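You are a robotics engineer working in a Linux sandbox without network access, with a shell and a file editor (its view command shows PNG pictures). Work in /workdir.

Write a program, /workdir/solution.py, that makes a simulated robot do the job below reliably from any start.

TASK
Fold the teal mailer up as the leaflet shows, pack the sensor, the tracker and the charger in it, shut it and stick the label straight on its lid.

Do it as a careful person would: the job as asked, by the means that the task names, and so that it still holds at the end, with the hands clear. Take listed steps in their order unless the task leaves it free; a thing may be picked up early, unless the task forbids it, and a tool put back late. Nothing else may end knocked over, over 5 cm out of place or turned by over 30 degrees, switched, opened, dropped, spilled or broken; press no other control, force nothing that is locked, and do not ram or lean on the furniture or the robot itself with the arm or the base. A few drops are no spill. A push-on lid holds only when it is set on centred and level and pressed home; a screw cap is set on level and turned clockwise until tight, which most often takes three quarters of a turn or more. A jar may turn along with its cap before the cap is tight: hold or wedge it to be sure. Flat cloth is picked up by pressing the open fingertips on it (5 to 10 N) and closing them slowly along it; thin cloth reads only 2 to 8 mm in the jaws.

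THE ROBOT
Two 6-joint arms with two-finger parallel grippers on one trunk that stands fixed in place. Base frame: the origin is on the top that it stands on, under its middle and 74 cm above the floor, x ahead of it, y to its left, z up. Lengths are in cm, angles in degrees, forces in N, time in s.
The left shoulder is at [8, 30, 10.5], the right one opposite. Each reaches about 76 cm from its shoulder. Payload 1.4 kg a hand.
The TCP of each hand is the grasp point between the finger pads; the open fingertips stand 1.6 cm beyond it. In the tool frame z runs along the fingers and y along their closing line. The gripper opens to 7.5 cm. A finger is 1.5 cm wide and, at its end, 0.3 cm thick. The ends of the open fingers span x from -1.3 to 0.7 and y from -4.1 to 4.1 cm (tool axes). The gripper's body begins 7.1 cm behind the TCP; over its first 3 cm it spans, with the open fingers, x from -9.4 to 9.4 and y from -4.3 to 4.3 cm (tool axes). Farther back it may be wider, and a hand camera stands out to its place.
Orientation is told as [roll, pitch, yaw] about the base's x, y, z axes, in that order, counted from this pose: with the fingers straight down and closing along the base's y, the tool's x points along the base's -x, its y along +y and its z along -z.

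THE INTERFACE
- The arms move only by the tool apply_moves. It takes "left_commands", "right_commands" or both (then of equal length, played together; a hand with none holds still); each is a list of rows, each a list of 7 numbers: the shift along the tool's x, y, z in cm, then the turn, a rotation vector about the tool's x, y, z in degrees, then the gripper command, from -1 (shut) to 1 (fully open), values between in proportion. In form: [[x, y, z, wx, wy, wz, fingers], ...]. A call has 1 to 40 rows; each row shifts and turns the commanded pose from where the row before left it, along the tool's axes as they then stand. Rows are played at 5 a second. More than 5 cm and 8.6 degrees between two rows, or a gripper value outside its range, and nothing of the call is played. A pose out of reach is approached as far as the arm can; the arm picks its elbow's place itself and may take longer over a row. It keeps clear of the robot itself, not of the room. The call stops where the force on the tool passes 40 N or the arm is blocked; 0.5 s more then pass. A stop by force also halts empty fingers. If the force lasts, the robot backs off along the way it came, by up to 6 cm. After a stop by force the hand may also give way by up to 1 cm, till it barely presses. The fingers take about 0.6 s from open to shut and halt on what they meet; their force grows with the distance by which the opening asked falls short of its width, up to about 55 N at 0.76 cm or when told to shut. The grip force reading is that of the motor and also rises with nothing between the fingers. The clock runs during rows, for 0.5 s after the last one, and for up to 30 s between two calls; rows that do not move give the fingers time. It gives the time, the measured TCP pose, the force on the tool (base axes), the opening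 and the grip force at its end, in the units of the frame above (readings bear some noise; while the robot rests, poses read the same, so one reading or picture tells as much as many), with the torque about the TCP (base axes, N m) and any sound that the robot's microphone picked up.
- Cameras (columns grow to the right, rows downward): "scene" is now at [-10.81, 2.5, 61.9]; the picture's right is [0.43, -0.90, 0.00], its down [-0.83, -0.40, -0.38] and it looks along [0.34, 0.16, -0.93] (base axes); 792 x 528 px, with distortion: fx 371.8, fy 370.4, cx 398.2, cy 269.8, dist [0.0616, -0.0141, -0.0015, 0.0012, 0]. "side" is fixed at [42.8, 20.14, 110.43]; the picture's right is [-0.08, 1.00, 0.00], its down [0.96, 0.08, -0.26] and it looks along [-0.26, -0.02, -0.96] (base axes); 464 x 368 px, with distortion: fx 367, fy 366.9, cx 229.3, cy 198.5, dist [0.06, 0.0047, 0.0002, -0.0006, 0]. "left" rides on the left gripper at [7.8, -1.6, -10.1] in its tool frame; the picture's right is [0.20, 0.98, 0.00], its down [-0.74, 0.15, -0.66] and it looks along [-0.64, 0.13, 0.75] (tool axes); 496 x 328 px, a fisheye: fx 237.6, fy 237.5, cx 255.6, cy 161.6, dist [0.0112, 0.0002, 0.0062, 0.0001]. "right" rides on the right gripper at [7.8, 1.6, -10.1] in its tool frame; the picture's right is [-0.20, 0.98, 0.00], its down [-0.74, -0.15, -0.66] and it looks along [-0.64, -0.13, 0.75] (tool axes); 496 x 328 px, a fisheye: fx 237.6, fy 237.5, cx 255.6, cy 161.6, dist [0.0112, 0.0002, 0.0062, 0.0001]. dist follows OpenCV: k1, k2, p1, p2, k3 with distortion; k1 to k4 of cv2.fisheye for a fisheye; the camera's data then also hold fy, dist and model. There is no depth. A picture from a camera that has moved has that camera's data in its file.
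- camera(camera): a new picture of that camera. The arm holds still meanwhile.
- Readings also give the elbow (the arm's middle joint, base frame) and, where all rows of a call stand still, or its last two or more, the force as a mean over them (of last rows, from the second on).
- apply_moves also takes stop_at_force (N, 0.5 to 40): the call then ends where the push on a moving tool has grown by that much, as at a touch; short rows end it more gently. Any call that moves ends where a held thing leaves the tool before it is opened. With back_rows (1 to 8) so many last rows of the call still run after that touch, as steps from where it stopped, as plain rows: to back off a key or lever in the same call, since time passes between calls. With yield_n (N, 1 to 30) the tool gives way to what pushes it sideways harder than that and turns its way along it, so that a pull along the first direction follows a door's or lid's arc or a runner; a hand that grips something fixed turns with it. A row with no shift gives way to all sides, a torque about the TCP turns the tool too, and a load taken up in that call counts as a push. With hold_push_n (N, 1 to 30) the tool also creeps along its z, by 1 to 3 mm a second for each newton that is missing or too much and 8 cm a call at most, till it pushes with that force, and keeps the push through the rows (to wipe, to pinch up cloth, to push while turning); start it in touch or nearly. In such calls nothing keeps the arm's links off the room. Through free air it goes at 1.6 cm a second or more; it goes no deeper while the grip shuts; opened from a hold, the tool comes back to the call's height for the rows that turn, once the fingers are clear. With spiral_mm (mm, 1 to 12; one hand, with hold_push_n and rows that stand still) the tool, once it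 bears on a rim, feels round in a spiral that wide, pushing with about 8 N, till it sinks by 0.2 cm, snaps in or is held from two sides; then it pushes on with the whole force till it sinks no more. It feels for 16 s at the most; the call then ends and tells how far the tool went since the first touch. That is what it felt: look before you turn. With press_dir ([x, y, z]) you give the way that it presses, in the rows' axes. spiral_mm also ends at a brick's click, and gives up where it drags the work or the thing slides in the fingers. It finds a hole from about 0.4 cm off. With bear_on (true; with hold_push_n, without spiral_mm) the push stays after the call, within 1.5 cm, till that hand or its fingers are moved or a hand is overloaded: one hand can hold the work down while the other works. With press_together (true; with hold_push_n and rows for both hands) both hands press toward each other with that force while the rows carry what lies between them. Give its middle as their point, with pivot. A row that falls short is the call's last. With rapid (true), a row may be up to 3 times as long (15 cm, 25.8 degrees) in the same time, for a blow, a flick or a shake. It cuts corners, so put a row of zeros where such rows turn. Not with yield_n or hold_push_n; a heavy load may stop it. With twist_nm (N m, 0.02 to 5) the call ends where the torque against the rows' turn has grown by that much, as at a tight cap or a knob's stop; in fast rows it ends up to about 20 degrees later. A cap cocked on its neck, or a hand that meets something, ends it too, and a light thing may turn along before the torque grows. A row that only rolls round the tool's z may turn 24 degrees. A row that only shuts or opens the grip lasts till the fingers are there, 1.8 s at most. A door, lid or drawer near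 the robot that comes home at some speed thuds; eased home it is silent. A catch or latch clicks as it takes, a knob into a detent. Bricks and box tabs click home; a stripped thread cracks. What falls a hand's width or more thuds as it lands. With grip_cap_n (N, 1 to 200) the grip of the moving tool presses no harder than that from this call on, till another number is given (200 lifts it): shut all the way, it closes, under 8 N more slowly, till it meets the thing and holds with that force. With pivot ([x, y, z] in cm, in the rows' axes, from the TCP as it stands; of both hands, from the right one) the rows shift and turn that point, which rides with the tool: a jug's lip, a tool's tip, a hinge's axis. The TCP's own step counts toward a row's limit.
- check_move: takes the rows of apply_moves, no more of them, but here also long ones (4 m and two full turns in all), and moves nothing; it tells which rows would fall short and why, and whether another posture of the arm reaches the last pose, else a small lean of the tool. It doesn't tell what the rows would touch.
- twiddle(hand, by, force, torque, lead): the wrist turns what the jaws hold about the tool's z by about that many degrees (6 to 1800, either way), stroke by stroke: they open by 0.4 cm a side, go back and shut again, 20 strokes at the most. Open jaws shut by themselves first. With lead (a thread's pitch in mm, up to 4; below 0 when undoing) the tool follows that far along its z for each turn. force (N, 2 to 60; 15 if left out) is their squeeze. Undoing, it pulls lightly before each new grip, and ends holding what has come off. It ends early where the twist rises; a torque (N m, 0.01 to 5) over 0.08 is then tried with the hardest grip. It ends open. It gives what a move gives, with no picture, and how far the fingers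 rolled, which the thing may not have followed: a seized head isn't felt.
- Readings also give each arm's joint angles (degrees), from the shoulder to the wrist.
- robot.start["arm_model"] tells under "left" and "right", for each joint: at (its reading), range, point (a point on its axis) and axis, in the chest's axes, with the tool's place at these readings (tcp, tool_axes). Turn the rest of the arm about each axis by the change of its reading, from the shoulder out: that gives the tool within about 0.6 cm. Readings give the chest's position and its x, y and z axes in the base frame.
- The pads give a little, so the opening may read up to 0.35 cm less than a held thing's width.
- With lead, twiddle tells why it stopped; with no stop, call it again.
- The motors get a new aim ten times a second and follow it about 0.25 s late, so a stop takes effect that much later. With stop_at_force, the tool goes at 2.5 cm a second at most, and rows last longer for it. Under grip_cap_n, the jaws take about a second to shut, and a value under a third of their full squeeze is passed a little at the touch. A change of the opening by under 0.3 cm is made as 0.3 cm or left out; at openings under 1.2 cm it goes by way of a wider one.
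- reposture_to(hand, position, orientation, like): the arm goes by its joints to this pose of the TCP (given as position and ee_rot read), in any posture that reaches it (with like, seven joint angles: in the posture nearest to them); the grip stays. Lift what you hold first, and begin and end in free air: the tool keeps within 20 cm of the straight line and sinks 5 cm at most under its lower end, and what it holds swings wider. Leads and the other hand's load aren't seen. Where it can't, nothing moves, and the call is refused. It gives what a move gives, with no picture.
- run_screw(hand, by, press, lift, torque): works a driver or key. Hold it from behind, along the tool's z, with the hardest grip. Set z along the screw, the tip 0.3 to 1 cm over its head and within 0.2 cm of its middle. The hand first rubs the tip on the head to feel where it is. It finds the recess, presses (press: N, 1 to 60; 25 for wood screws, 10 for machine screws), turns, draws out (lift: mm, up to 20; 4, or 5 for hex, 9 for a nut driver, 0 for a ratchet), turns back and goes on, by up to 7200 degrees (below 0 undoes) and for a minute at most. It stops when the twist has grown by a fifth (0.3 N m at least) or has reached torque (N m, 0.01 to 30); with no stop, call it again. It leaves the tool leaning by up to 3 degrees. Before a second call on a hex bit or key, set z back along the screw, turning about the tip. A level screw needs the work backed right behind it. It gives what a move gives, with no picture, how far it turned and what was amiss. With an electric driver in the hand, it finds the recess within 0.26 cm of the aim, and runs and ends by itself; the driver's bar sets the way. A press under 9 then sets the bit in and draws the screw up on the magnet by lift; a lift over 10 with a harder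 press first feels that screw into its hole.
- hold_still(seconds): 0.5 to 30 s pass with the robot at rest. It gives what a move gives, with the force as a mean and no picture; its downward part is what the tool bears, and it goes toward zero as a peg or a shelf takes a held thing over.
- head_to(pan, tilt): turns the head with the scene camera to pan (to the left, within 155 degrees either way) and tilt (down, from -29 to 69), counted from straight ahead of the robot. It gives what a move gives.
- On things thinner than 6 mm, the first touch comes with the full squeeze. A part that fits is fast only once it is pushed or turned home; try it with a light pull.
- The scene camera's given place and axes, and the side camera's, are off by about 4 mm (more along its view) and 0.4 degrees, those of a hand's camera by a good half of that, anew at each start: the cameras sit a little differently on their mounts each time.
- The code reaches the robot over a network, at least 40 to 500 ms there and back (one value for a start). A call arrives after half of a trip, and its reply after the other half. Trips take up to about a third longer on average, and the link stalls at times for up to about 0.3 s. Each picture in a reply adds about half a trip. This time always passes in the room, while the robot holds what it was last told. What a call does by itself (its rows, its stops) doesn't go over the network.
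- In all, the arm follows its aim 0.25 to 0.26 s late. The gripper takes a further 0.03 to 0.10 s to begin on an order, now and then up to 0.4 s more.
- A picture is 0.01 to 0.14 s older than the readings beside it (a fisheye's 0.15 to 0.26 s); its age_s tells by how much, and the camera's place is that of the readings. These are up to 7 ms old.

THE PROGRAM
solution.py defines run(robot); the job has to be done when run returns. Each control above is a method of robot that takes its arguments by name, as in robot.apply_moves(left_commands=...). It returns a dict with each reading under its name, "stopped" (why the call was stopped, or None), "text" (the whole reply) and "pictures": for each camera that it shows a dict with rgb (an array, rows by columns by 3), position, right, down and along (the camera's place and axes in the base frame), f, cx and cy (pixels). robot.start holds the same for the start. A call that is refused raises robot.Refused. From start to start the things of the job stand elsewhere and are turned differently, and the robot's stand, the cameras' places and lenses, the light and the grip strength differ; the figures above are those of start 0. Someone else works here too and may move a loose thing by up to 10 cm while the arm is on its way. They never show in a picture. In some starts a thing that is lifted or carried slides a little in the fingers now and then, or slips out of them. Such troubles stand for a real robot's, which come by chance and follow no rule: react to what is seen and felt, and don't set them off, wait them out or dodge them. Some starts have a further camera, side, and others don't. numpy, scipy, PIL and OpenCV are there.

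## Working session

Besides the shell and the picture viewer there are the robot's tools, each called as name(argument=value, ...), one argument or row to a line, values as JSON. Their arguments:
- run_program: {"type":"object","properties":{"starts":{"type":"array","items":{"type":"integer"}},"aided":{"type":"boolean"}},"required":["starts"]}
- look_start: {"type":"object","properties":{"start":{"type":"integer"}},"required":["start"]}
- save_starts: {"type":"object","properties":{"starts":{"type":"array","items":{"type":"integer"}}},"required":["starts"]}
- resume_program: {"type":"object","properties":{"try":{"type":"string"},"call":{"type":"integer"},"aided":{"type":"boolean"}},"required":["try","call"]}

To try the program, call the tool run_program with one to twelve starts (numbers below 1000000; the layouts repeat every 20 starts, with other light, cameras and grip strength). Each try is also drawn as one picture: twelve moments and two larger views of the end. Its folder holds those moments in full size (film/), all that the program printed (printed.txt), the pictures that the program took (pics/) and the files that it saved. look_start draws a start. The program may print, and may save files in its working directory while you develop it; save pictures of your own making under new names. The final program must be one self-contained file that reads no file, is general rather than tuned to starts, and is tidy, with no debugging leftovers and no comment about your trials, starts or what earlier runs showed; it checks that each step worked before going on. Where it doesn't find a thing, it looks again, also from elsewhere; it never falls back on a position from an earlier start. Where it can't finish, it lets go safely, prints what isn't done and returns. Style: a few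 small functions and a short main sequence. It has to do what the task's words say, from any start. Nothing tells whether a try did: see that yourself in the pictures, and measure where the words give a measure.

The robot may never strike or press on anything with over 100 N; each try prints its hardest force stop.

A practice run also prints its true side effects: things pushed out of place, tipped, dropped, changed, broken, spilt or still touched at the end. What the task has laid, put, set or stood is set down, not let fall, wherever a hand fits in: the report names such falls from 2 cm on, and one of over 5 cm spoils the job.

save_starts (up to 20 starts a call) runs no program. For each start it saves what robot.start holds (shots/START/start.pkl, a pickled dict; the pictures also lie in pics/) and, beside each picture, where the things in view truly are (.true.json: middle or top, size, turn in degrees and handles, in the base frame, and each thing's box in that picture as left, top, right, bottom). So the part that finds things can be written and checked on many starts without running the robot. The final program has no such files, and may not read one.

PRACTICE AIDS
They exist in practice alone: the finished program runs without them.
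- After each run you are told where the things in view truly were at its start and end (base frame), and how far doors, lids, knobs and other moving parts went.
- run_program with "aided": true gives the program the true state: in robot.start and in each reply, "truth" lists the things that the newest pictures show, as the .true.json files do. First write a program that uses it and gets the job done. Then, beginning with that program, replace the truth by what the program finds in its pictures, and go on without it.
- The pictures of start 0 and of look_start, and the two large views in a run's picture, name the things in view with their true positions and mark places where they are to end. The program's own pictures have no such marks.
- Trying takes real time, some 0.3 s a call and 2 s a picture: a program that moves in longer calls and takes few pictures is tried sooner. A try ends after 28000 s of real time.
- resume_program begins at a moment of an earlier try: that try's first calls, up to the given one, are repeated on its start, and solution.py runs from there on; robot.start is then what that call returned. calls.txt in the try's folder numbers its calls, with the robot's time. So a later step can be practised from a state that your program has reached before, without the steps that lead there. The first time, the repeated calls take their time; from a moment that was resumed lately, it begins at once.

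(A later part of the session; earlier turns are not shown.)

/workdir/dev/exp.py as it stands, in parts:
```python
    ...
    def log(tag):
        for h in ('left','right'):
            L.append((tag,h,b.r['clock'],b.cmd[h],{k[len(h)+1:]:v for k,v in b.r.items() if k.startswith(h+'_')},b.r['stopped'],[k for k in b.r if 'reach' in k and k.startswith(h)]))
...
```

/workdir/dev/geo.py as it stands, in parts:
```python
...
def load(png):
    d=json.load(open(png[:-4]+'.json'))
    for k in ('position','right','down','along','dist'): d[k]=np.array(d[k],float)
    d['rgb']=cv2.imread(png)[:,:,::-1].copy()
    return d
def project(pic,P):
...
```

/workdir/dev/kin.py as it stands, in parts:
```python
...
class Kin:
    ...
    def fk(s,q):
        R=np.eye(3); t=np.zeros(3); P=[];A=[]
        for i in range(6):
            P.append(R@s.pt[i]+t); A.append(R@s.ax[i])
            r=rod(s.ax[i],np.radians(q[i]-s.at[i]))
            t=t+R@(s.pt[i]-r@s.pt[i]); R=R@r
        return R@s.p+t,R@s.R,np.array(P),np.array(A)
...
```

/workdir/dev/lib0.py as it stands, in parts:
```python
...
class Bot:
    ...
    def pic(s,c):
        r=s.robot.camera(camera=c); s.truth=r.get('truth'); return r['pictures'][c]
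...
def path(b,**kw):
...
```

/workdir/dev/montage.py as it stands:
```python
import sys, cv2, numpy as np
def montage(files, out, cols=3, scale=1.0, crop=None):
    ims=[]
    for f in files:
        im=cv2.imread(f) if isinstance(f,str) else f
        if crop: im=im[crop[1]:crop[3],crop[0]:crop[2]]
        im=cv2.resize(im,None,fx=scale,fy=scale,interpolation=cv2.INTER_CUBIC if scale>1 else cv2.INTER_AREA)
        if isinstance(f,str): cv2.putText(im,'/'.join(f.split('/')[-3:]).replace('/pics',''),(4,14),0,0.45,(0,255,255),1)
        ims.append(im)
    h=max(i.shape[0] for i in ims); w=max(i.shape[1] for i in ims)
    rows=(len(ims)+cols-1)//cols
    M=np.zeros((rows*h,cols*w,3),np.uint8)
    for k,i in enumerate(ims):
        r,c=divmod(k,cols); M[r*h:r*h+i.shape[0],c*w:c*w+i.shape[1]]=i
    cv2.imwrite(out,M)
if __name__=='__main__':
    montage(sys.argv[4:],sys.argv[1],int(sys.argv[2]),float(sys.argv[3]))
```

View /workdir/view/m1.png

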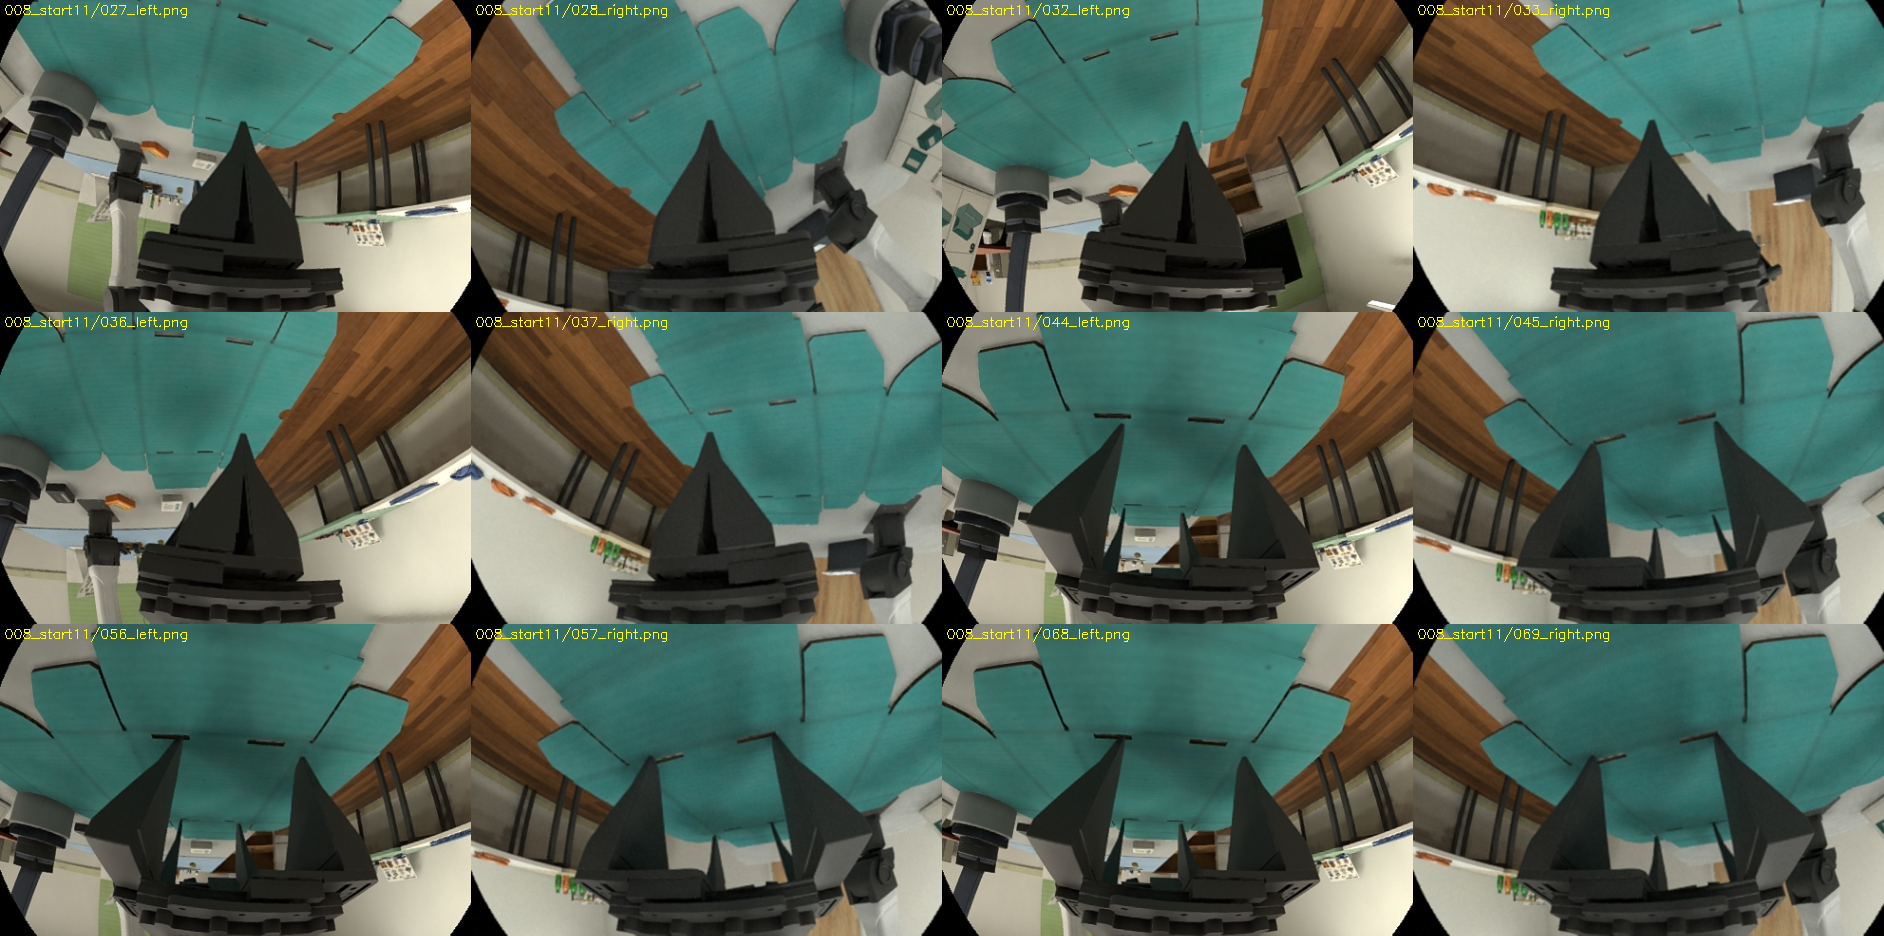

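```bash
cd /workdir
cat > dev/flat.py <<'E'
from geo import *
from scipy.optimize import least_squares
from scipy.ndimage import map_coordinates
HALF=[(11.93,1.05),(11.93,9.48),(11.75,9.6),(11.7,12.2),(10.25,14.6),(6.0,14.6),(5.65,14.6),(5.65,16.12),(5.35,16.3),(5.05,23.0),(-5.05,23.0),(-5.35,16.3),(-5.65,16.12),(-5.65,14.6),(-6.0,14.6),(-10.25,14.6),(-11.7,12.2),(-11.75,9.6),(-11.95,8.9),(-12.3,9.6),(-13.0,11.0),(-14.6,12.6),(-16.9,14.1),(-20.4,14.1),(-22.2,8.8),(-23.0,8.65),(-23.0,8.3),(-26.6,8.3),(-27.6,8.0),(-28.35,7.3),(-28.65,6.3)]
OUT=np.array(HALF+[(u,-v) for u,v in HALF[::-1]])
def samples(step=0.5):
    P=[];N=[]
    for a,b in zip(OUT,np.roll(OUT,-1,0)):
        L=np.linalg.norm(b-a)
        if L<1.5 or (a[0]>11.9 and abs(a[1])<1.1 and abs(b[1])<1.1): continue
        d=(b-a)/L
        for s in np.arange(0.4,L-0.3,step): P.append(a+d*s); N.append([d[1],-d[0]])
    return np.array(P),np.array(N)
SP,SN=samples()
def teal(rgb):
    f=cv2.GaussianBlur(rgb.astype(np.float32),(0,0),0.7)
    return np.minimum(f[...,1],f[...,2]+15)-f[...,0],f.max(2)
def edges(pic,P,Q,w,t,val):
    a,b=project(pic,P),project(pic,Q); n=b-a; n/=np.linalg.norm(n,axis=1,keepdims=True)
    s=np.arange(-w-3,w+3.01,0.5); X=a[:,None]+s[None,:,None]*n[:,None]
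    pr=map_coordinates(t,[X[...,1],X[...,0]],order=1,cval=np.nan); pv=map_coordinates(val,[X[...,1],X[...,0]],order=1,cval=0)
    g=pr[:,:-4]-pr[:,4:]; g=np.nan_to_num(g,nan=-9)[:,4:-4]
    k=g.argmax(1); i=np.arange(len(P)); kk=k+6
    ok=(g[i,k]>12)&(pr[i,kk-5]>25)&(pr[i,kk+5]<0.4*pr[i,kk-5])&(pv[i,kk+6]>55)&(k>0)&(k<g.shape[1]-1)
    k1=np.clip(k,1,g.shape[1]-2); den=g[i,k1-1]-2*g[i,k1]+g[i,k1+1]
    d=s[kk]+0.25*(g[i,k1-1]-g[i,k1+1])/np.where(den<0,den,-1e9)
    return a+d[:,None]*n,n,ok
def moved(pic,x):
    R=Rot.from_rotvec(x[3:]).as_matrix(); q=dict(pic); q['position']=pic['position']+x[:3]
    for k in ('right','down','along'): q[k]=R@pic[k]
    return q
def fitcam(pic,c,yaw):
    B=Rot.from_rotvec([0,0,np.radians(yaw)]).as_matrix()
    P=np.c_[SP,np.full(len(SP),0.3)]@B.T+[c[0],c[1],0]; Q=P+0.1*np.c_[SN,0*SN[:,0]]@B.T
    t,val=teal(pic['rgb']); x=np.zeros(6)
    for w in (30,20,12,6,3,3):
        q=moved(pic,x); e,n,ok=edges(q,P,Q,w,t,val); ok&=(P-q['position'])@q['along']>1
        f=lambda x:np.r_[((project(moved(pic,x),P[ok])-e[ok])*n[ok]).sum(1),x[:3]*0.3,x[3:]*5]
        r=least_squares(f,x,loss='cauchy',f_scale=w/5); x=r.x
    return x,ok.sum(),np.median(np.abs(r.fun)),project(moved(pic,x),P),ok
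E
python3 - <<'E'
import sys; sys.path.insert(0,'dev')
from flat import *
from kin import *
from montage import montage
np.set_printoptions(precision=2,suppress=True,linewidth=200)
ims=[]; out={}
for st,c,yaw in ((11,(25.8,9.1),2),(14,(23.5,13.0),11)):
    L,P,M,sc=pickle.load(open(f'runs/008_start{st}/log.pkl','rb'))
    x,n,e,_,_=fitcam(sc,c,yaw); print('scene',x[:3],np.degrees(x[3:]),n,e)
    for h in ('left','right'):
        for d in P:
            pic,q,(p,R)=d[h]
            x,n,e,uv,ok=fitcam(pic,c,yaw)
            dR=Rot.from_rotvec(x[3:]).as_matrix(); tp=p+R@[0,0,1.6]
            dt=pic['position']+x[:3]+dR@(tp-pic['position'])-tp
            print(st,h[0],np.array(q)[J].round(),'dtip',dt,'drot',np.degrees(x[3:]).round(1),'tool',np.degrees(R.T@x[3:]).round(1),n,round(e,2))
            im=pic['rgb'][:,:,::-1].copy()
            for a,o in zip(uv,ok): cv2.circle(im,(int(round(a[0])),int(round(a[1]))),1,(0,0,255) if o else (0,255,255),-1)
            ims.append(im)
            out.setdefault((st,h),[]).append((q,p,R,dt,x[3:]))
pickle.dump(out,open('dev/calib.pkl','wb'))
montage(ims[::5],'view/m1.png',4,0.95)
E
```

```text
scene [0.16 0.08 0.18] [0.21 0.41 0.35] 205 0.18029002907106112
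11 l [ 20.  -2. 119.  70.  73. -64.] dtip [ 0.08 -0.71 -0.24] drot [-1.7 -5.7 -1.5] tool [-5.  -1.9  3.1] 142 0.29
11 l [ 31. -16. 128.  62.  83. -53.] dtip [-0.12 -1.12  0.18] drot [-2.4 -4.7 -1.8] tool [-4.1 -2.9  2.5] 168 0.34
11 l [ 28. -12. 123.  62.  83. -76.] dtip [-0.09 -1.1   0.44] drot [-2.7 -4.9 -2.1] tool [-5.  -1.6  2.7] 172 0.33
11 l [ 30. -37. 138.  59.  75. -70.] dtip [-0.05 -1.05  0.31] drot [-2.8 -4.  -1.2] tool [-3.9 -2.2  2.3] 99 0.22
11 l [ 28. -13. 121.  75.  76. -69.] dtip [ 0.16 -1.3  -0.17] drot [-1.8 -5.  -2. ] tool [-4.6 -0.8  3.2] 181 0.24
11 l [ 22. -19. 126.  62.  63. -54.] dtip [ 0.31 -1.04  0.43] drot [-0.9 -4.6 -1.8] tool [-3.  -1.4  3.8] 132 0.54
11 l [ 22. -20. 128.  55.  70. -80.] dtip [-0.07 -0.86  0.61] drot [-1.6 -5.  -1.6] tool [-4.3 -0.9  3.4] 132 0.37
11 l [ 31. -18. 124.  55.  82. -50.] dtip [ 0.09 -1.13  0.72] drot [-1.3 -4.1 -1.7] tool [-3.3 -2.2  2.5] 139 0.27
11 l [ 25.  -7. 134.  45.  72. -64.] dtip [-0.19 -0.89  0.43] drot [-1.3 -6.8 -0.9] tool [-6.1 -1.3  3.1] 82 0.5
11 l [ 24.  -6. 135.  43.  71. -64.] dtip [-0.01 -1.29  0.5 ] drot [-2.2 -6.  -4.4] tool [-4.  -2.2  6.2] 35 0.19
11 l [ 24.  -7. 135.  43.  71. -64.] dtip [ 0.39 -1.02  0.43] drot [-0.9 -5.1  1.7] tool [-5.4 -1.   0.2] 47 0.2
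11 r [ 54.  -2. 116.  35.  86. -36.] dtip [-0.23 -0.47 -0.53] drot [-0.7  0.8 -4.4] tool [1.2 1.8 4. ] 139 0.45
11 r [ 59.   0. 109.  53.  83. -44.] dtip [-0.23 -0.66 -0.37] drot [-1.4 -0.9 -4.4] tool [1.9 2.1 3.8] 82 0.33
11 r [ 48.   8. 102.  60.  66. -50.] dtip [-0.36 -0.51 -0.34] drot [-3.1  0.1 -3.6] tool [1.  2.6 3.8] 177 0.29
11 r [ 51.   8. 101.  59.  75. -44.] dtip [-0.32 -0.55 -0.36] drot [-2.3 -0.5 -4. ] tool [1.5 2.2 3.8] 125 0.36
11 r [ 49.  -1. 110.  52.  65. -32.] dtip [-0.22 -0.35 -0.42] drot [-2.9  1.4 -3.4] tool [0.8 2.3 3.9] 167 0.4
11 r [ 55.  20.  85.  74.  73. -31.] dtip [-0.17 -0.41 -0.3 ] drot [-2.8 -1.6 -3.8] tool [2.4 1.7 3.9] 113 0.43
11 r [ 54.   3. 110.  38.  84. -24.] dtip [-0.6  -0.16 -0.26] drot [-1.4  1.1 -4.1] tool [1.2 2.1 3.8] 145 0.4
11 r [ 59.   5. 110.  45.  96. -28.] dtip [ 0.07 -0.28 -0.51] drot [-0.3  0.1 -4. ] tool [1.  1.3 3.7] 148 0.39
11 r [ 56.  15. 110.  38.  80. -33.] dtip [-0.3  -0.45 -0.35] drot [-2.1 -0.1 -4. ] tool [1.4 2.2 3.7] 87 0.4
11 r [ 55.  15. 112.  35.  78. -33.] dtip [-0.08 -0.42 -0.28] drot [-1.6  1.2 -3.3] tool [0.1 1.6 3.5] 64 0.26
11 r [ 55.  15. 111.  35.  78. -33.] dtip [-0.09 -0.41 -0.46] drot [-1.7  1.9 -2.8] tool [-0.7  1.7  3.3] 49 0.17
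scene [-0.28 -0.21  0.76] [-0.07  0.26  0.03] 207 0.19411109469950238
14 l [ 19.  -2. 119.  70.  73. -64.] dtip [ 0.34  0.33 -0.01] drot [ 0.6 -0.9 -2. ] tool [-0.6  1.   2. ] 99 0.36
14 l [ 31. -16. 128.  62.  83. -53.] dtip [0.24 0.27 0.04] drot [ 1.1 -1.  -1.8] tool [-0.8  1.   2. ] 146 0.41
14 l [ 28. -12. 122.  62.  83. -76.] dtip [ 0.11  0.31 -0.01] drot [ 0.6 -0.7 -1.6] tool [-0.3  0.6  1.8] 149 0.3
14 l [ 31. -37. 138.  59.  75. -69.] dtip [ 0.39  0.46 -0.23] drot [ 1.4 -0.8 -1.2] tool [0.  1.2 1.6] 175 0.32
14 l [ 29. -13. 121.  75.  76. -69.] dtip [ 0.46  0.26 -0.22] drot [ 0.5 -0.7 -1.9] tool [-0.2  0.9  1.9] 164 0.36
14 l [ 22. -19. 126.  62.  63. -54.] dtip [ 0.31  0.32 -0.35] drot [ 1.3 -0.9 -1.7] tool [-0.2  1.3  1.9] 139 0.26
14 l [ 22. -20. 128.  56.  70. -81.] dtip [ 0.2   0.26 -0.33] drot [ 1.  -0.4 -1.4] tool [0.5 0.7 1.6] 152 0.35
14 l [ 31. -18. 124.  55.  82. -51.] dtip [ 0.37  0.15 -0.29] drot [ 1.4 -0.3 -1.4] tool [-0.   1.1  1.7] 103 0.15
14 l [ 24.  -8. 134.  44.  72. -64.] dtip [-0.35 -0.07  0.17] drot [ 3.6 -3.7 -0. ] tool [-3.5  3.6  1.3] 38 0.2
14 l [ 24.  -7. 135.  43.  72. -64.] dtip [0.15 0.46 0.05] drot [ 2.2 -1.8 -1. ] tool [-1.4  2.1  1.6] 74 0.25
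14 l [ 24.  -9. 130.  52.  72. -64.] dtip [ 0.28  0.5  -0.29] drot [ 1.2 -0.4 -1.5] tool [0.  1.3 1.5] 98 0.23
14 r [ 54.  -1. 116.  35.  86. -36.] dtip [-0.3  -1.24 -0.47] drot [-0.7  2.  -1.1] tool [-1.4  1.   1.7] 178 0.26
14 r [ 59.   0. 110.  53.  83. -44.] dtip [-0.11 -1.28 -0.36] drot [-1.3  2.3 -1.4] tool [-2.   0.9  2. ] 167 0.35
14 r [ 48.   9. 102.  60.  66. -50.] dtip [-0.16 -0.97 -0.06] drot [-1.1  2.8 -0.8] tool [-2.3  0.4  2.1] 162 0.36
14 r [ 52.   8. 101.  59.  75. -43.] dtip [-0.12 -1.3  -0.22] drot [-0.9  2.9 -1.5] tool [-2.3  0.5  2.4] 176 0.29
14 r [ 49.  -0. 110.  52.  65. -31.] dtip [-0.22 -1.2  -0.16] drot [-0.8  3.1 -0.7] tool [-2.3  0.9  2.2] 176 0.25
14 r [ 55.  20.  85.  75.  73. -31.] dtip [ 0.01 -1.12  0.06] drot [-1.   2.4 -2. ] tool [-1.9  0.6  2.6] 178 0.25
14 r [ 54.   4. 110.  37.  84. -24.] dtip [-0.37 -1.11 -0.61] drot [-0.8  3.1 -0.3] tool [-2.4  1.4  1.5] 160 0.25
14 r [ 58.   5. 110.  45.  96. -28.] dtip [-0.21 -1.32 -0.44] drot [-0.6  2.5 -1.3] tool [-2.   1.2  1.6] 182 0.31
14 r [ 56.  15. 109.  38.  80. -32.] dtip [-0.11 -1.36 -0.34] drot [-0.9  3.1 -0.7] tool [-2.6  0.9  1.7] 94 0.45
14 r [ 56.  15. 111.  35.  80. -32.] dtip [-0.03 -1.49  0.83] drot [-1.8 -1.6 -0.7] tool [1.7 1.8 0. ] 49 0.25
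14 r [ 56.  13. 107.  43.  80. -32.] dtip [-0.18 -1.26 -0.41] drot [-1.3  2.8 -1.1] tool [-2.3  1.4  2. ] 162 0.56
```

View /workdir/view/m1.png

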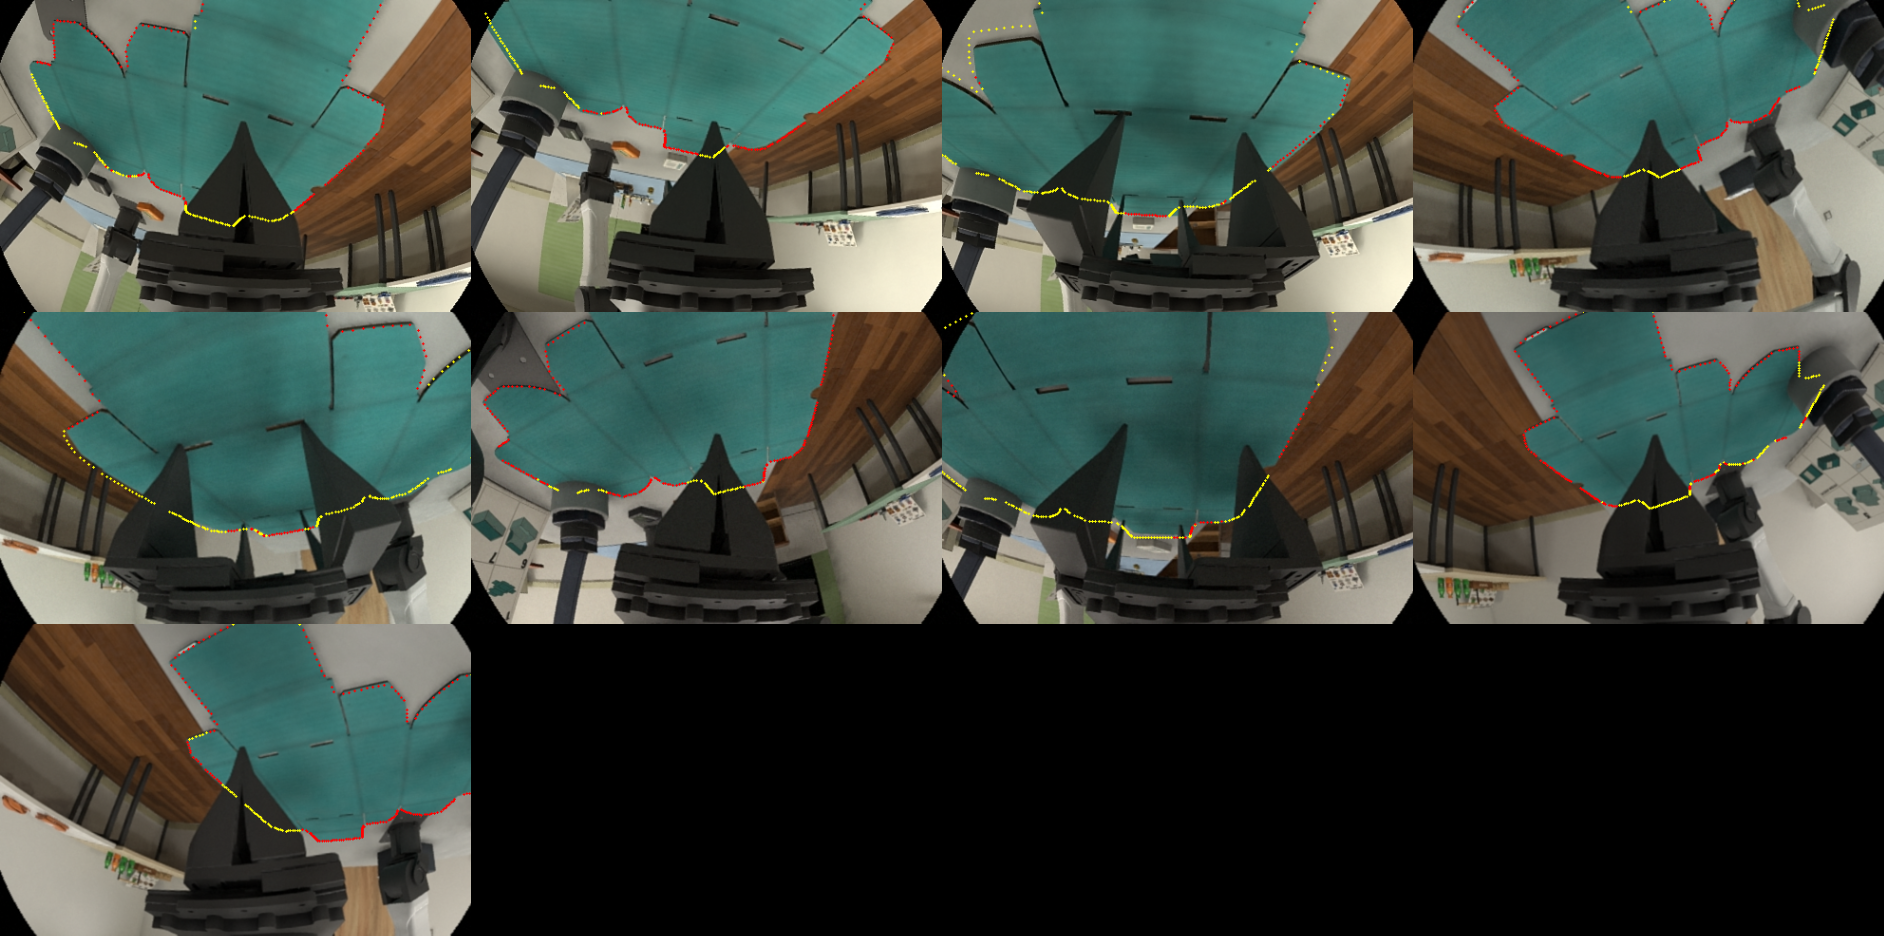

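```bash
cd /workdir; python3 - <<'E'
import sys; sys.path.insert(0,'dev')
from kin import *
from scipy.optimize import least_squares
np.set_printoptions(precision=2,suppress=True,linewidth=200)
out=pickle.load(open('dev/calib.pkl','rb'))
for (st,h),D in out.items():
    M=pickle.load(open(f'runs/008_start{st}/log.pkl','rb'))[2]; k=Kin(M[h]); D=D[:8]
    def res(x):
        r=[]
        for q,p,R,dt,w in D:
            q=np.array(q)[J]; p0,R0,_,_=k.fk(q); p1,R1,_,_=k.fk(q+x[:6])
            d=p1+R1@[0,0,1.6]-p0-R0@[0,0,1.6]+R0@x[6:9]
            r+=list((d-dt)/0.12)+list(np.degrees(Rot.from_matrix(R1@R0.T).as_rotvec()+R0@np.radians(x[9:12])-w)/0.3)
        return np.r_[r,x[:6]/[1,1,1,3,3,3],x[6:9]/0.25,x[9:]/0.3]
    s=least_squares(res,np.zeros(12)); r=s.fun[:-12].reshape(-1,6)*[.12,.12,.12,.3,.3,.3]
    print(st,h,'dq',s.x[:6],'cam',s.x[6:9],s.x[9:],'rms',np.sqrt((r**2).mean(0)))
E
```

```text
11 left dq [ 1.38 -2.86  2.03 -3.6  -0.01 -0.48] cam [-0.27 -0.38 -0.04] [-0.66  0.13  0.05] rms [0.15 0.17 0.17 0.47 0.43 0.23]
11 right dq [ 0.57  0.04  0.45 -0.02  2.27  4.27] cam [0.05 0.14 0.08] [-0.05  0.33  0.02] rms [0.16 0.09 0.1  0.25 0.5  0.22]
14 left dq [ 0.36  0.63  0.24 -0.56  1.14 -1.51] cam [ 0.09 -0.02 -0.18] [-0.08 -0.14  0.02] rms [0.1  0.08 0.13 0.24 0.3  0.14]
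14 right dq [-1.07  0.2   0.53  1.23 -1.24  0.59] cam [ 0.34 -0.13 -0.29] [-0.33  0.06  0.02] rms [0.08 0.1  0.07 0.16 0.31 0.34]
```

```bash
cd /workdir
cat > dev/core.py <<'E'
import cv2
import numpy as np
from scipy.ndimage import map_coordinates
from scipy.optimize import least_squares
from scipy.spatial.transform import Rotation

X, Y, Z = np.eye(3)
DOWN = np.diag([-1.0, 1.0, -1.0])
TIP = np.array([-0.15, 0.0, 1.6])
JOINTS = [0, 1, 3, 4, 5, 6]
STIFFNESS = np.array([80.0, 80.0, 80.0, 10.0, 10.0, 10.0])
FRICTION = np.radians([0.45, 0.85, 0.95, 0.8, 0.85, 0.8])
OPEN = 7.5


class Stuck(Exception):
    """A step could not be done."""


def unit(v):
    v = np.asarray(v, float)
    return v / np.linalg.norm(v)


def spin(w):
    return cv2.Rodrigues(np.asarray(w, float))[0]


def turn(axis, degrees):
    return spin(unit(axis) * np.radians(degrees))


def turn_of(R):
    return cv2.Rodrigues(R)[0].ravel()


def hand(yaw, tilt=0.0, roll=0.0):
    """Tool axes: heading, fingers tilted toward the heading, then leaned to its left."""
    return turn(Z, yaw) @ turn(X, roll) @ turn(Y, -tilt) @ DOWN


class Aim:
    """Where the fingertips should be, with the opening and the force they should exert."""

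    def __init__(self, p, R, gap=0.0, force=(0, 0, 0)):
        self.p, self.R, self.gap, self.force = np.asarray(p, float), R, gap, np.asarray(force, float)

    def but(self, by=(0, 0, 0), **changes):
        fields = {"p": self.p + by, "R": self.R, "gap": self.gap, "force": self.force}
        return Aim(**{**fields, **changes})

    def toward(self, other, t):
        R = spin(turn_of(other.R @ self.R.T) * t) @ self.R
        return Aim(self.p + (other.p - self.p) * t, R, self.gap + (other.gap - self.gap) * t,
                   self.force + (other.force - self.force) * t)


class Arm:
    """Kinematics of one arm, with the joint zero errors and the friction of its soft joints."""

    def __init__(self, start, name):
        model, chest = start["arm_model"][name], np.array([0.0, 0.0, 10.5])
        self.name = name
        self.home = np.radians(model["at"])[JOINTS]
        self.limits = np.radians(model["range"])[JOINTS]
        self.points = np.array(model["point"])[JOINTS] + chest
        self.axes = np.array([unit(model["axis"][j]) for j in JOINTS])
        self.tool = Rotation.from_matrix(np.array(model["tool_axes"]).T).as_matrix()
        self.tip = np.array(model["tcp"]) + chest + self.tool @ TIP
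        self.zero = np.zeros(6)
        self.mount = np.zeros(6)
        self.trim = np.zeros(6)
        self.way = np.zeros(6)
        self.read(start)
        self.resync()

    def forward(self, q):
        R, t, points, axes = np.eye(3), np.zeros(3), [], []
        for point, axis, angle in zip(self.points, self.axes, q - self.home):
            points.append(R @ point + t)
            axes.append(R @ axis)
            step = spin(axis * angle)
            t, R = t + R @ (point - step @ point), R @ step
        p, axes = R @ self.tip + t, np.array(axes)
        return p, R @ self.tool, np.vstack([np.cross(axes, p - np.array(points)).T, 15 * axes.T])

    def inverse(self, p, R, q, margin=0.0):
        low, high = (self.limits + self.zero[:, None] + np.radians([margin, -margin])).T
        for _ in range(60):
            at, axes, jacobian = self.forward(q)
            error = np.r_[p - at, 15 * turn_of(R @ axes.T)]
            if np.linalg.norm(error) < 0.005:
                break
            weight = np.array([1, 1, 1, 0.3, 0.3, 0.3])
            free = np.ones(6)
            for _ in range(2):
                J = jacobian * weight[:, None] * free
                step = J.T @ np.linalg.solve(J @ J.T + 0.05 * np.eye(6), error * weight)
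                free = free * ~(((q <= low) & (step < 0)) | ((q >= high) & (step > 0)))
            if np.abs(step).max() < 1e-4:
                break
            q = np.clip(q + step * min(1, 0.3 / np.abs(step).max()), low, high)
        return q, np.linalg.norm(error)

    def read(self, reply):
        self.q = np.radians(reply[self.name + "_joint angles"])[JOINTS]
        R = Rotation.from_euler("xyz", reply[self.name + "_ee_rot"], degrees=True).as_matrix() @ DOWN
        self.told = (np.array(reply[self.name + "_position"]) + R @ TIP, R)
        self.gap = reply[self.name + "_gripper_width"]
        self.force = np.array(reply[self.name + "_ft_force"])

    def pose(self):
        return self.forward(self.q + self.zero)[:2]

    def resync(self):
        self.sent, self.goal = self.told, self.q + self.zero
        self.aim = Aim(*self.pose(), gap=self.aim.gap if hasattr(self, "aim") else OPEN)

    def command(self, aim):
        """The pose to send so that the hand comes to lie at the aim and exerts its force."""
        goal, _ = self.inverse(aim.p, aim.R, self.goal, margin=1.5)
        self.way = np.clip(self.way + (goal - self.goal) / np.radians(0.15), -1, 1)
        self.goal, self.aim = goal, aim
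        load = self.forward(goal)[2][:3].T @ aim.force / 100 / STIFFNESS
        q = goal - self.zero + self.way * FRICTION + self.trim + load
        return self.forward(np.clip(q, *(self.limits + np.radians([0.3, -0.3])).T))[:2]

    def rows(self, pose, count):
        (p0, R0), (p1, R1) = self.sent, pose
        shift, w = (p1 - R1 @ TIP - p0 + R0 @ TIP) / count, turn_of(R0.T @ R1) / count
        self.sent = pose
        grip = float(np.clip(2 * self.aim.gap / OPEN - 1, -1, 1))
        return [[*map(float, (R0 @ spin(w * k)).T @ shift), *map(float, np.degrees(w)), grip] for k in range(count)]


def steps(a, b, stride, swing):
    return int(np.ceil(max(1e-6, np.linalg.norm(a[0] - b[0]) / stride, np.degrees(np.linalg.norm(turn_of(a[1].T @ b[1]))) / swing)))


class Rig:
    """Both arms and the cameras."""

    def __init__(self, robot):
        self.robot = robot
        self.left, self.right = Arm(robot.start, "left"), Arm(robot.start, "right")
        self.reply = robot.start

    def take(self, reply):
        self.reply = reply
        for arm in (self.left, self.right):
            arm.read(reply)
            if reply["stopped"]:
                arm.resync()
        return reply

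    def move(self, paths, speed=15.0, rest=0, **options):
        """Lead each arm through its list of aims, in step with the other, at speed cm/s."""
        paths = {arm: path if isinstance(path, list) else [path] for arm, path in paths.items()}
        rows = {arm: [] for arm in paths}
        for k in range(max(map(len, paths.values()))):
            legs = {arm: (arm.aim, path[min(k, len(path) - 1)]) for arm, path in paths.items()}
            count = max(steps((a.p, a.R), (b.p, b.R), speed / 5, 7.0) for a, b in legs.values())
            for i in range(1, count + 1):
                poses = {arm: arm.command(a.toward(b, i / count)) for arm, (a, b) in legs.items()}
                split = max(steps(arm.sent, pose, 4.6, 8.5) for arm, pose in poses.items())
                for arm, pose in poses.items():
                    rows[arm] += arm.rows(pose, split)
        for arm in paths:
            rows[arm] += [[0.0] * 6 + [rows[arm][-1][6]]] * rest
        for first in range(0, max(map(len, rows.values())), 40):
            chunk = {arm.name + "_commands": part[first:first + 40] for arm, part in rows.items()}
            if self.take(self.robot.apply_moves(**chunk, **options))["stopped"]:
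                return False
        return True

    def settle(self, arms, tolerance=0.2, tries=3):
        """In free air, trim the commands until the joints stand at their goals."""
        for _ in range(tries):
            off = [arm for arm in arms if np.linalg.norm(arm.pose()[0] - arm.forward(arm.goal)[0]) > tolerance]
            if not off:
                return
            for arm in off:
                error = arm.goal - arm.zero - arm.q
                short = (error * arm.way > 0) | (np.abs(error) < np.radians(0.15))
                arm.trim = np.clip(arm.trim + np.where(short, error, 0.5 * error), -0.02, 0.02)
                arm.way = np.where(short, arm.way, np.sign(error))
            self.move({arm: arm.aim for arm in off}, rest=1)

    def picture(self, name):
        return self.take(self.robot.camera(camera=name))["pictures"][name]
E
cat > dev/dbg.py <<'E'

import pickle
np.set_printoptions(precision=2,suppress=True,linewidth=200)
def show(rig,*arms,tag=''):
    for a in arms:
        p,R=a.pose()
        print(rig.reply['clock'],tag,a.name[0],'aim',a.aim.p,'err',p-a.aim.p,np.degrees(turn_of(R@a.aim.R.T)).round(1),'F',a.force,'w',a.gap,rig.reply['stopped'] or '',*[f'{k[:22]}: {str(v)[:90]}' for k,v in rig.reply.items() if 'reach' in k or 'sound' in k or 'hear' in k])
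TRUE={}
def angles(rig,c='scene'):
    rig.picture(c); T={t['name']:t for t in rig.reply['truth']}; TRUE.update(T)
    print('   T',{n[12:] or 'box':t.get('now',(t.get('centre'),t.get('yaw'),t.get('tilt'))) for n,t in T.items() if n.startswith('teal') and 'inside' not in n and abs(t.get('now',9))>0.9})
def blank():
    t=TRUE['teal mailer']; B=turn(Z,t['yaw']-90); c=np.array([*t['centre'][:2],0])
    return (lambda u,v,z:c+B@[u,v,z]),B,t['yaw']-90
ZERO={11:([1.38,-2.86,2.03,-3.6,-0.01,-0.48],[.57,.04,.45,-.02,2.27,4.27]),14:([.36,.63,.24,-.56,1.14,-1.51],[-1.07,.2,.53,1.23,-1.24,.59])}
def setup(robot,n):
    rig=Rig(robot)
    for a,z in zip((rig.left,rig.right),ZERO[n]):
        a.zero=np.radians(z); a.resync(); a.aim.gap=a.gap
    if abs(robot.start['head pan, tilt'][0])>2: robot.head_to(pan=0,tilt=69)
    angles(rig)
    return rig,rig.left,rig.right
E
cat > dev/exp.py <<'E'
def run(robot):
    rig,L,R=setup(robot,11); W,B,yaw=blank()
    hold=Aim(W(-0.5,-6,3),hand(yaw+90,20),gap=6)
    Hl=hand(yaw-90,45,-25)
    rig.move({R:[hold.but(by=(0,0,4)),hold],L:[Aim(W(14,3,6),Hl),Aim(W(13.2,3,-0.7),Hl)]},rest=1); show(rig,L,R)
    rig.settle([L,R]); show(rig,L,R)
    rig.move({R:[hold.but(p=W(-0.5,-6,0.3)),hold.but(p=W(-0.5,-6,0.3),force=-15*Z)]},speed=5,rest=1); show(rig,R)
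    def arc(a,r,f=0,fr=0):
        a=np.radians(a); rad=B@[np.cos(a),0,np.sin(a)]; tan=B@[-np.sin(a),0,np.cos(a)]
        return Aim(W(5.65,3,0.3)+r*rad-0.55*tan,Hl,force=f*tan-fr*rad)
    rig.move({L:[arc(0,6.5),arc(0,6.4,0,3)]},speed=4); show(rig,L)
    rig.move({L:[arc(10,6.4,2,3),arc(20,6.2,2,2),arc(30,5.8,2,1),arc(45,5.2,2),arc(60,5,2)]},speed=4); show(rig,L); angles(rig)
    rig.move({L:[arc(a,5,2) for a in (70,80,90,100)]},speed=4); show(rig,L); angles(rig)
    # holder moves to the side panel
    rig.move({R:[hold,hold.but(p=W(0,-19,3)),hold.but(p=W(0,-19,0.3)),hold.but(p=W(0,-19,0.3),force=-15*Z)]},speed=8); show(rig,R); angles(rig)
    for top in (125,150,175):
        Hl=hand(yaw-90,45,-25)
        rig.move({L:[arc(a,4.8,2+a/60) for a in range(100,top+1,5)]},speed=5,rest=1); show(rig,L); angles(rig)
        rig.move({L:[arc(a,4.8) for a in range(top,39,-10)]},speed=8); angles(rig)
    robot.hold_still(seconds=10); angles(rig); rig.picture('left'); rig.picture('right'); rig.picture('side')
E
cat dev/core.py dev/dbg.py dev/exp.py > solution.py
```

```text
(no output)
```

run_program(
  starts=[11],
  aided=true,
)

```text
start 11: the program crashed; ended at 1 s after 2 calls; force stops 0; side effects: none; picture: runs/009_start11/film.png
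truly, at the start (base frame, cm): teal mailer middle [25.8, 9.1, 0.2], turned 92.0 degrees; sensor middle [24.7, -21.1, 0.9], turned 88.0 degrees; teal mailer inside top [25.4, 9.1, 0.3], turned 92.0 degrees; tracker middle [13.4, -19.8, 0.9], turned 118.0 degrees; charger middle [1.3, -14.4, 0.9], turned 87.0 degrees; label middle [13.2, 53.2, 7.5], turned 119.0 degrees; teal mailer right front ear middle [34.1, 21.3, 0.2], turned to -0.0 degrees (shut 90.0, open 0.0); teal mailer right inner wall middle [25.3, 29.0, 0.2], turned to 0.0 degrees (shut 90.0, open 0.0); teal mailer right wall top middle [25.4, 25.6, 0.2], turned to 0.0 degrees (shut 90.0, open 0.0); teal mailer right outer wall middle [25.5, 22.1, 0.2], turned to -0.0 degrees (shut 90.0, open 0.0); teal mailer front wall middle [34.6, 9.3, 0.2], turned to -0.0 degrees (shut 90.0, open 0.0); teal mailer left inner wall middle [26.4, -10.8, 0.2], turned to 0.0 degrees (shut 90.0, open 0.0); teal mailer right back ear middle [16.8, 20.8, 0.2], turned to 0.0 degrees (shut 90.0, open 0.0); teal mailer left wall top middle [26.3, -7.4, 0.2], turned to 0.0 degrees (shut 90.0, open 0.0); teal mailer left front ear middle [34.8, -2.6, 0.2], turned to -0.0 degrees (shut 90.0, open 0.0); teal mailer left outer wall middle [26.2, -3.9, 0.2], turned to -0.0 degrees (shut 90.0, open 0.0)
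truly, at the end (base frame, cm): teal mailer middle [25.8, 9.1, 0.2], turned 92.0 degrees; sensor middle [24.7, -21.1, 0.9], turned 88.0 degrees; teal mailer inside top [25.4, 9.1, 0.3], turned 92.0 degrees; tracker middle [13.4, -19.8, 0.9], turned 118.0 degrees; charger middle [1.3, -14.4, 0.9], turned 87.0 degrees; label middle [13.2, 53.2, 7.5], turned 119.0 degrees; teal mailer right front ear middle [34.1, 21.3, 0.2], turned to -0.0 degrees (shut 90.0, open 0.0); teal mailer right inner wall middle [25.3, 29.0, 0.2], turned to 0.0 degrees (shut 90.0, open 0.0); teal mailer right wall top middle [25.4, 25.6, 0.2], turned to 0.0 degrees (shut 90.0, open 0.0); teal mailer right outer wall middle [25.5, 22.1, 0.2], turned to -0.0 degrees (shut 90.0, open 0.0); teal mailer front wall middle [34.6, 9.3, 0.2], turned to -0.0 degrees (shut 90.0, open 0.0); teal mailer left inner wall middle [26.4, -10.8, 0.2], turned to 0.0 degrees (shut 90.0, open 0.0); teal mailer right back ear middle [16.8, 20.8, 0.2], turned to 0.0 degrees (shut 90.0, open 0.0); teal mailer left wall top middle [26.3, -7.4, 0.2], turned to 0.0 degrees (shut 90.0, open 0.0); teal mailer left front ear middle [34.8, -2.6, 0.2], turned to -0.0 degrees (shut 90.0, open 0.0); teal mailer left outer wall middle [26.2, -3.9, 0.2], turned to -0.0 degrees (shut 90.0, open 0.0)
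truly, parts that move: teal mailer right front ear turns from 90 (shut) to 0 (open) degrees: -0 at the start, -0 to -0 on the way, -0 at the end; teal mailer right inner wall turns from 90 (shut) to 0 (open) degrees: 0 at the start, 0 to 0 on the way, 0 at the end; teal mailer right wall top turns from 90 (shut) to 0 (open) degrees: 0 at the start, 0 to 0 on the way, 0 at the end; teal mailer right outer wall turns from 90 (shut) to 0 (open) degrees: -0 at the start, -0 to -0 on the way, -0 at the end; teal mailer front wall turns from 90 (shut) to 0 (open) degrees: -0 at the start, -0 to -0 on the way, -0 at the end; teal mailer left inner wall turns from 90 (shut) to 0 (open) degrees: 0 at the start, 0 to 0 on the way, 0 at the end; teal mailer right back ear turns from 90 (shut) to 0 (open) degrees: 0 at the start, 0 to 0 on the way, 0 at the end; teal mailer left wall top turns from 90 (shut) to 0 (open) degrees: 0 at the start, 0 to 0 on the way, 0 at the end
Traceback (most recent call last):
  File "solution.py", line 214, in run
    rig,L,R=setup(robot,11); W,B,yaw=blank()
            ~~~~~^^^^^^^^^^
  File "solution.py", line 211, in setup
    angles(rig)
    ~~~~~~^^^^^
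  File "solution.py", line 200, in angles
    rig.picture(c); T={t['name']:t for t in rig.reply['truth']}; TRUE.update(T)
    ~~~~~~~~~~~^^^
  File "solution.py", line 190, in picture
    return self.take(self.robot.camera(camera=name))["pictures"][name]
           ~~~~~~~~~^^^^^^^^^^^^^^^^^^^^^^^^^^^^^^^^
  File "solution.py", line 151, in take
    arm.read(reply)
    ~~~~~~~~^^^^^^^
  File "solution.py", line 106, in read
    self.q = np.radians(reply[self.name + "_joint angles"])[JOINTS]
                        ~~~~~^^^^^^^^^^^^^^^^^^^^^^^^^^^^^
KeyError: 'left_joint angles'
```

```bash
cd /workdir; head -12 runs/009_start11/printed.txt | cut -c1-200
```

```text
Traceback (most recent call last):
  File "solution.py", line 214, in run
    rig,L,R=setup(robot,11); W,B,yaw=blank()
            ~~~~~^^^^^^^^^^
  File "solution.py", line 211, in setup
    angles(rig)
    ~~~~~~^^^^^
  File "solution.py", line 200, in angles
```

```bash
cd /workdir; sed -i 's|return self.take(self.robot.camera(camera=name))\["pictures"\]\[name\]|self.shot = self.robot.camera(camera=name)\n        return self.shot["pictures"][name]|' dev/core.py; sed -i "s/rig.reply\['truth'\]/rig.shot['truth']/" dev/dbg.py; cat dev/core.py dev/dbg.py dev/exp.py > solution.py
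```

```text
(no output)
```

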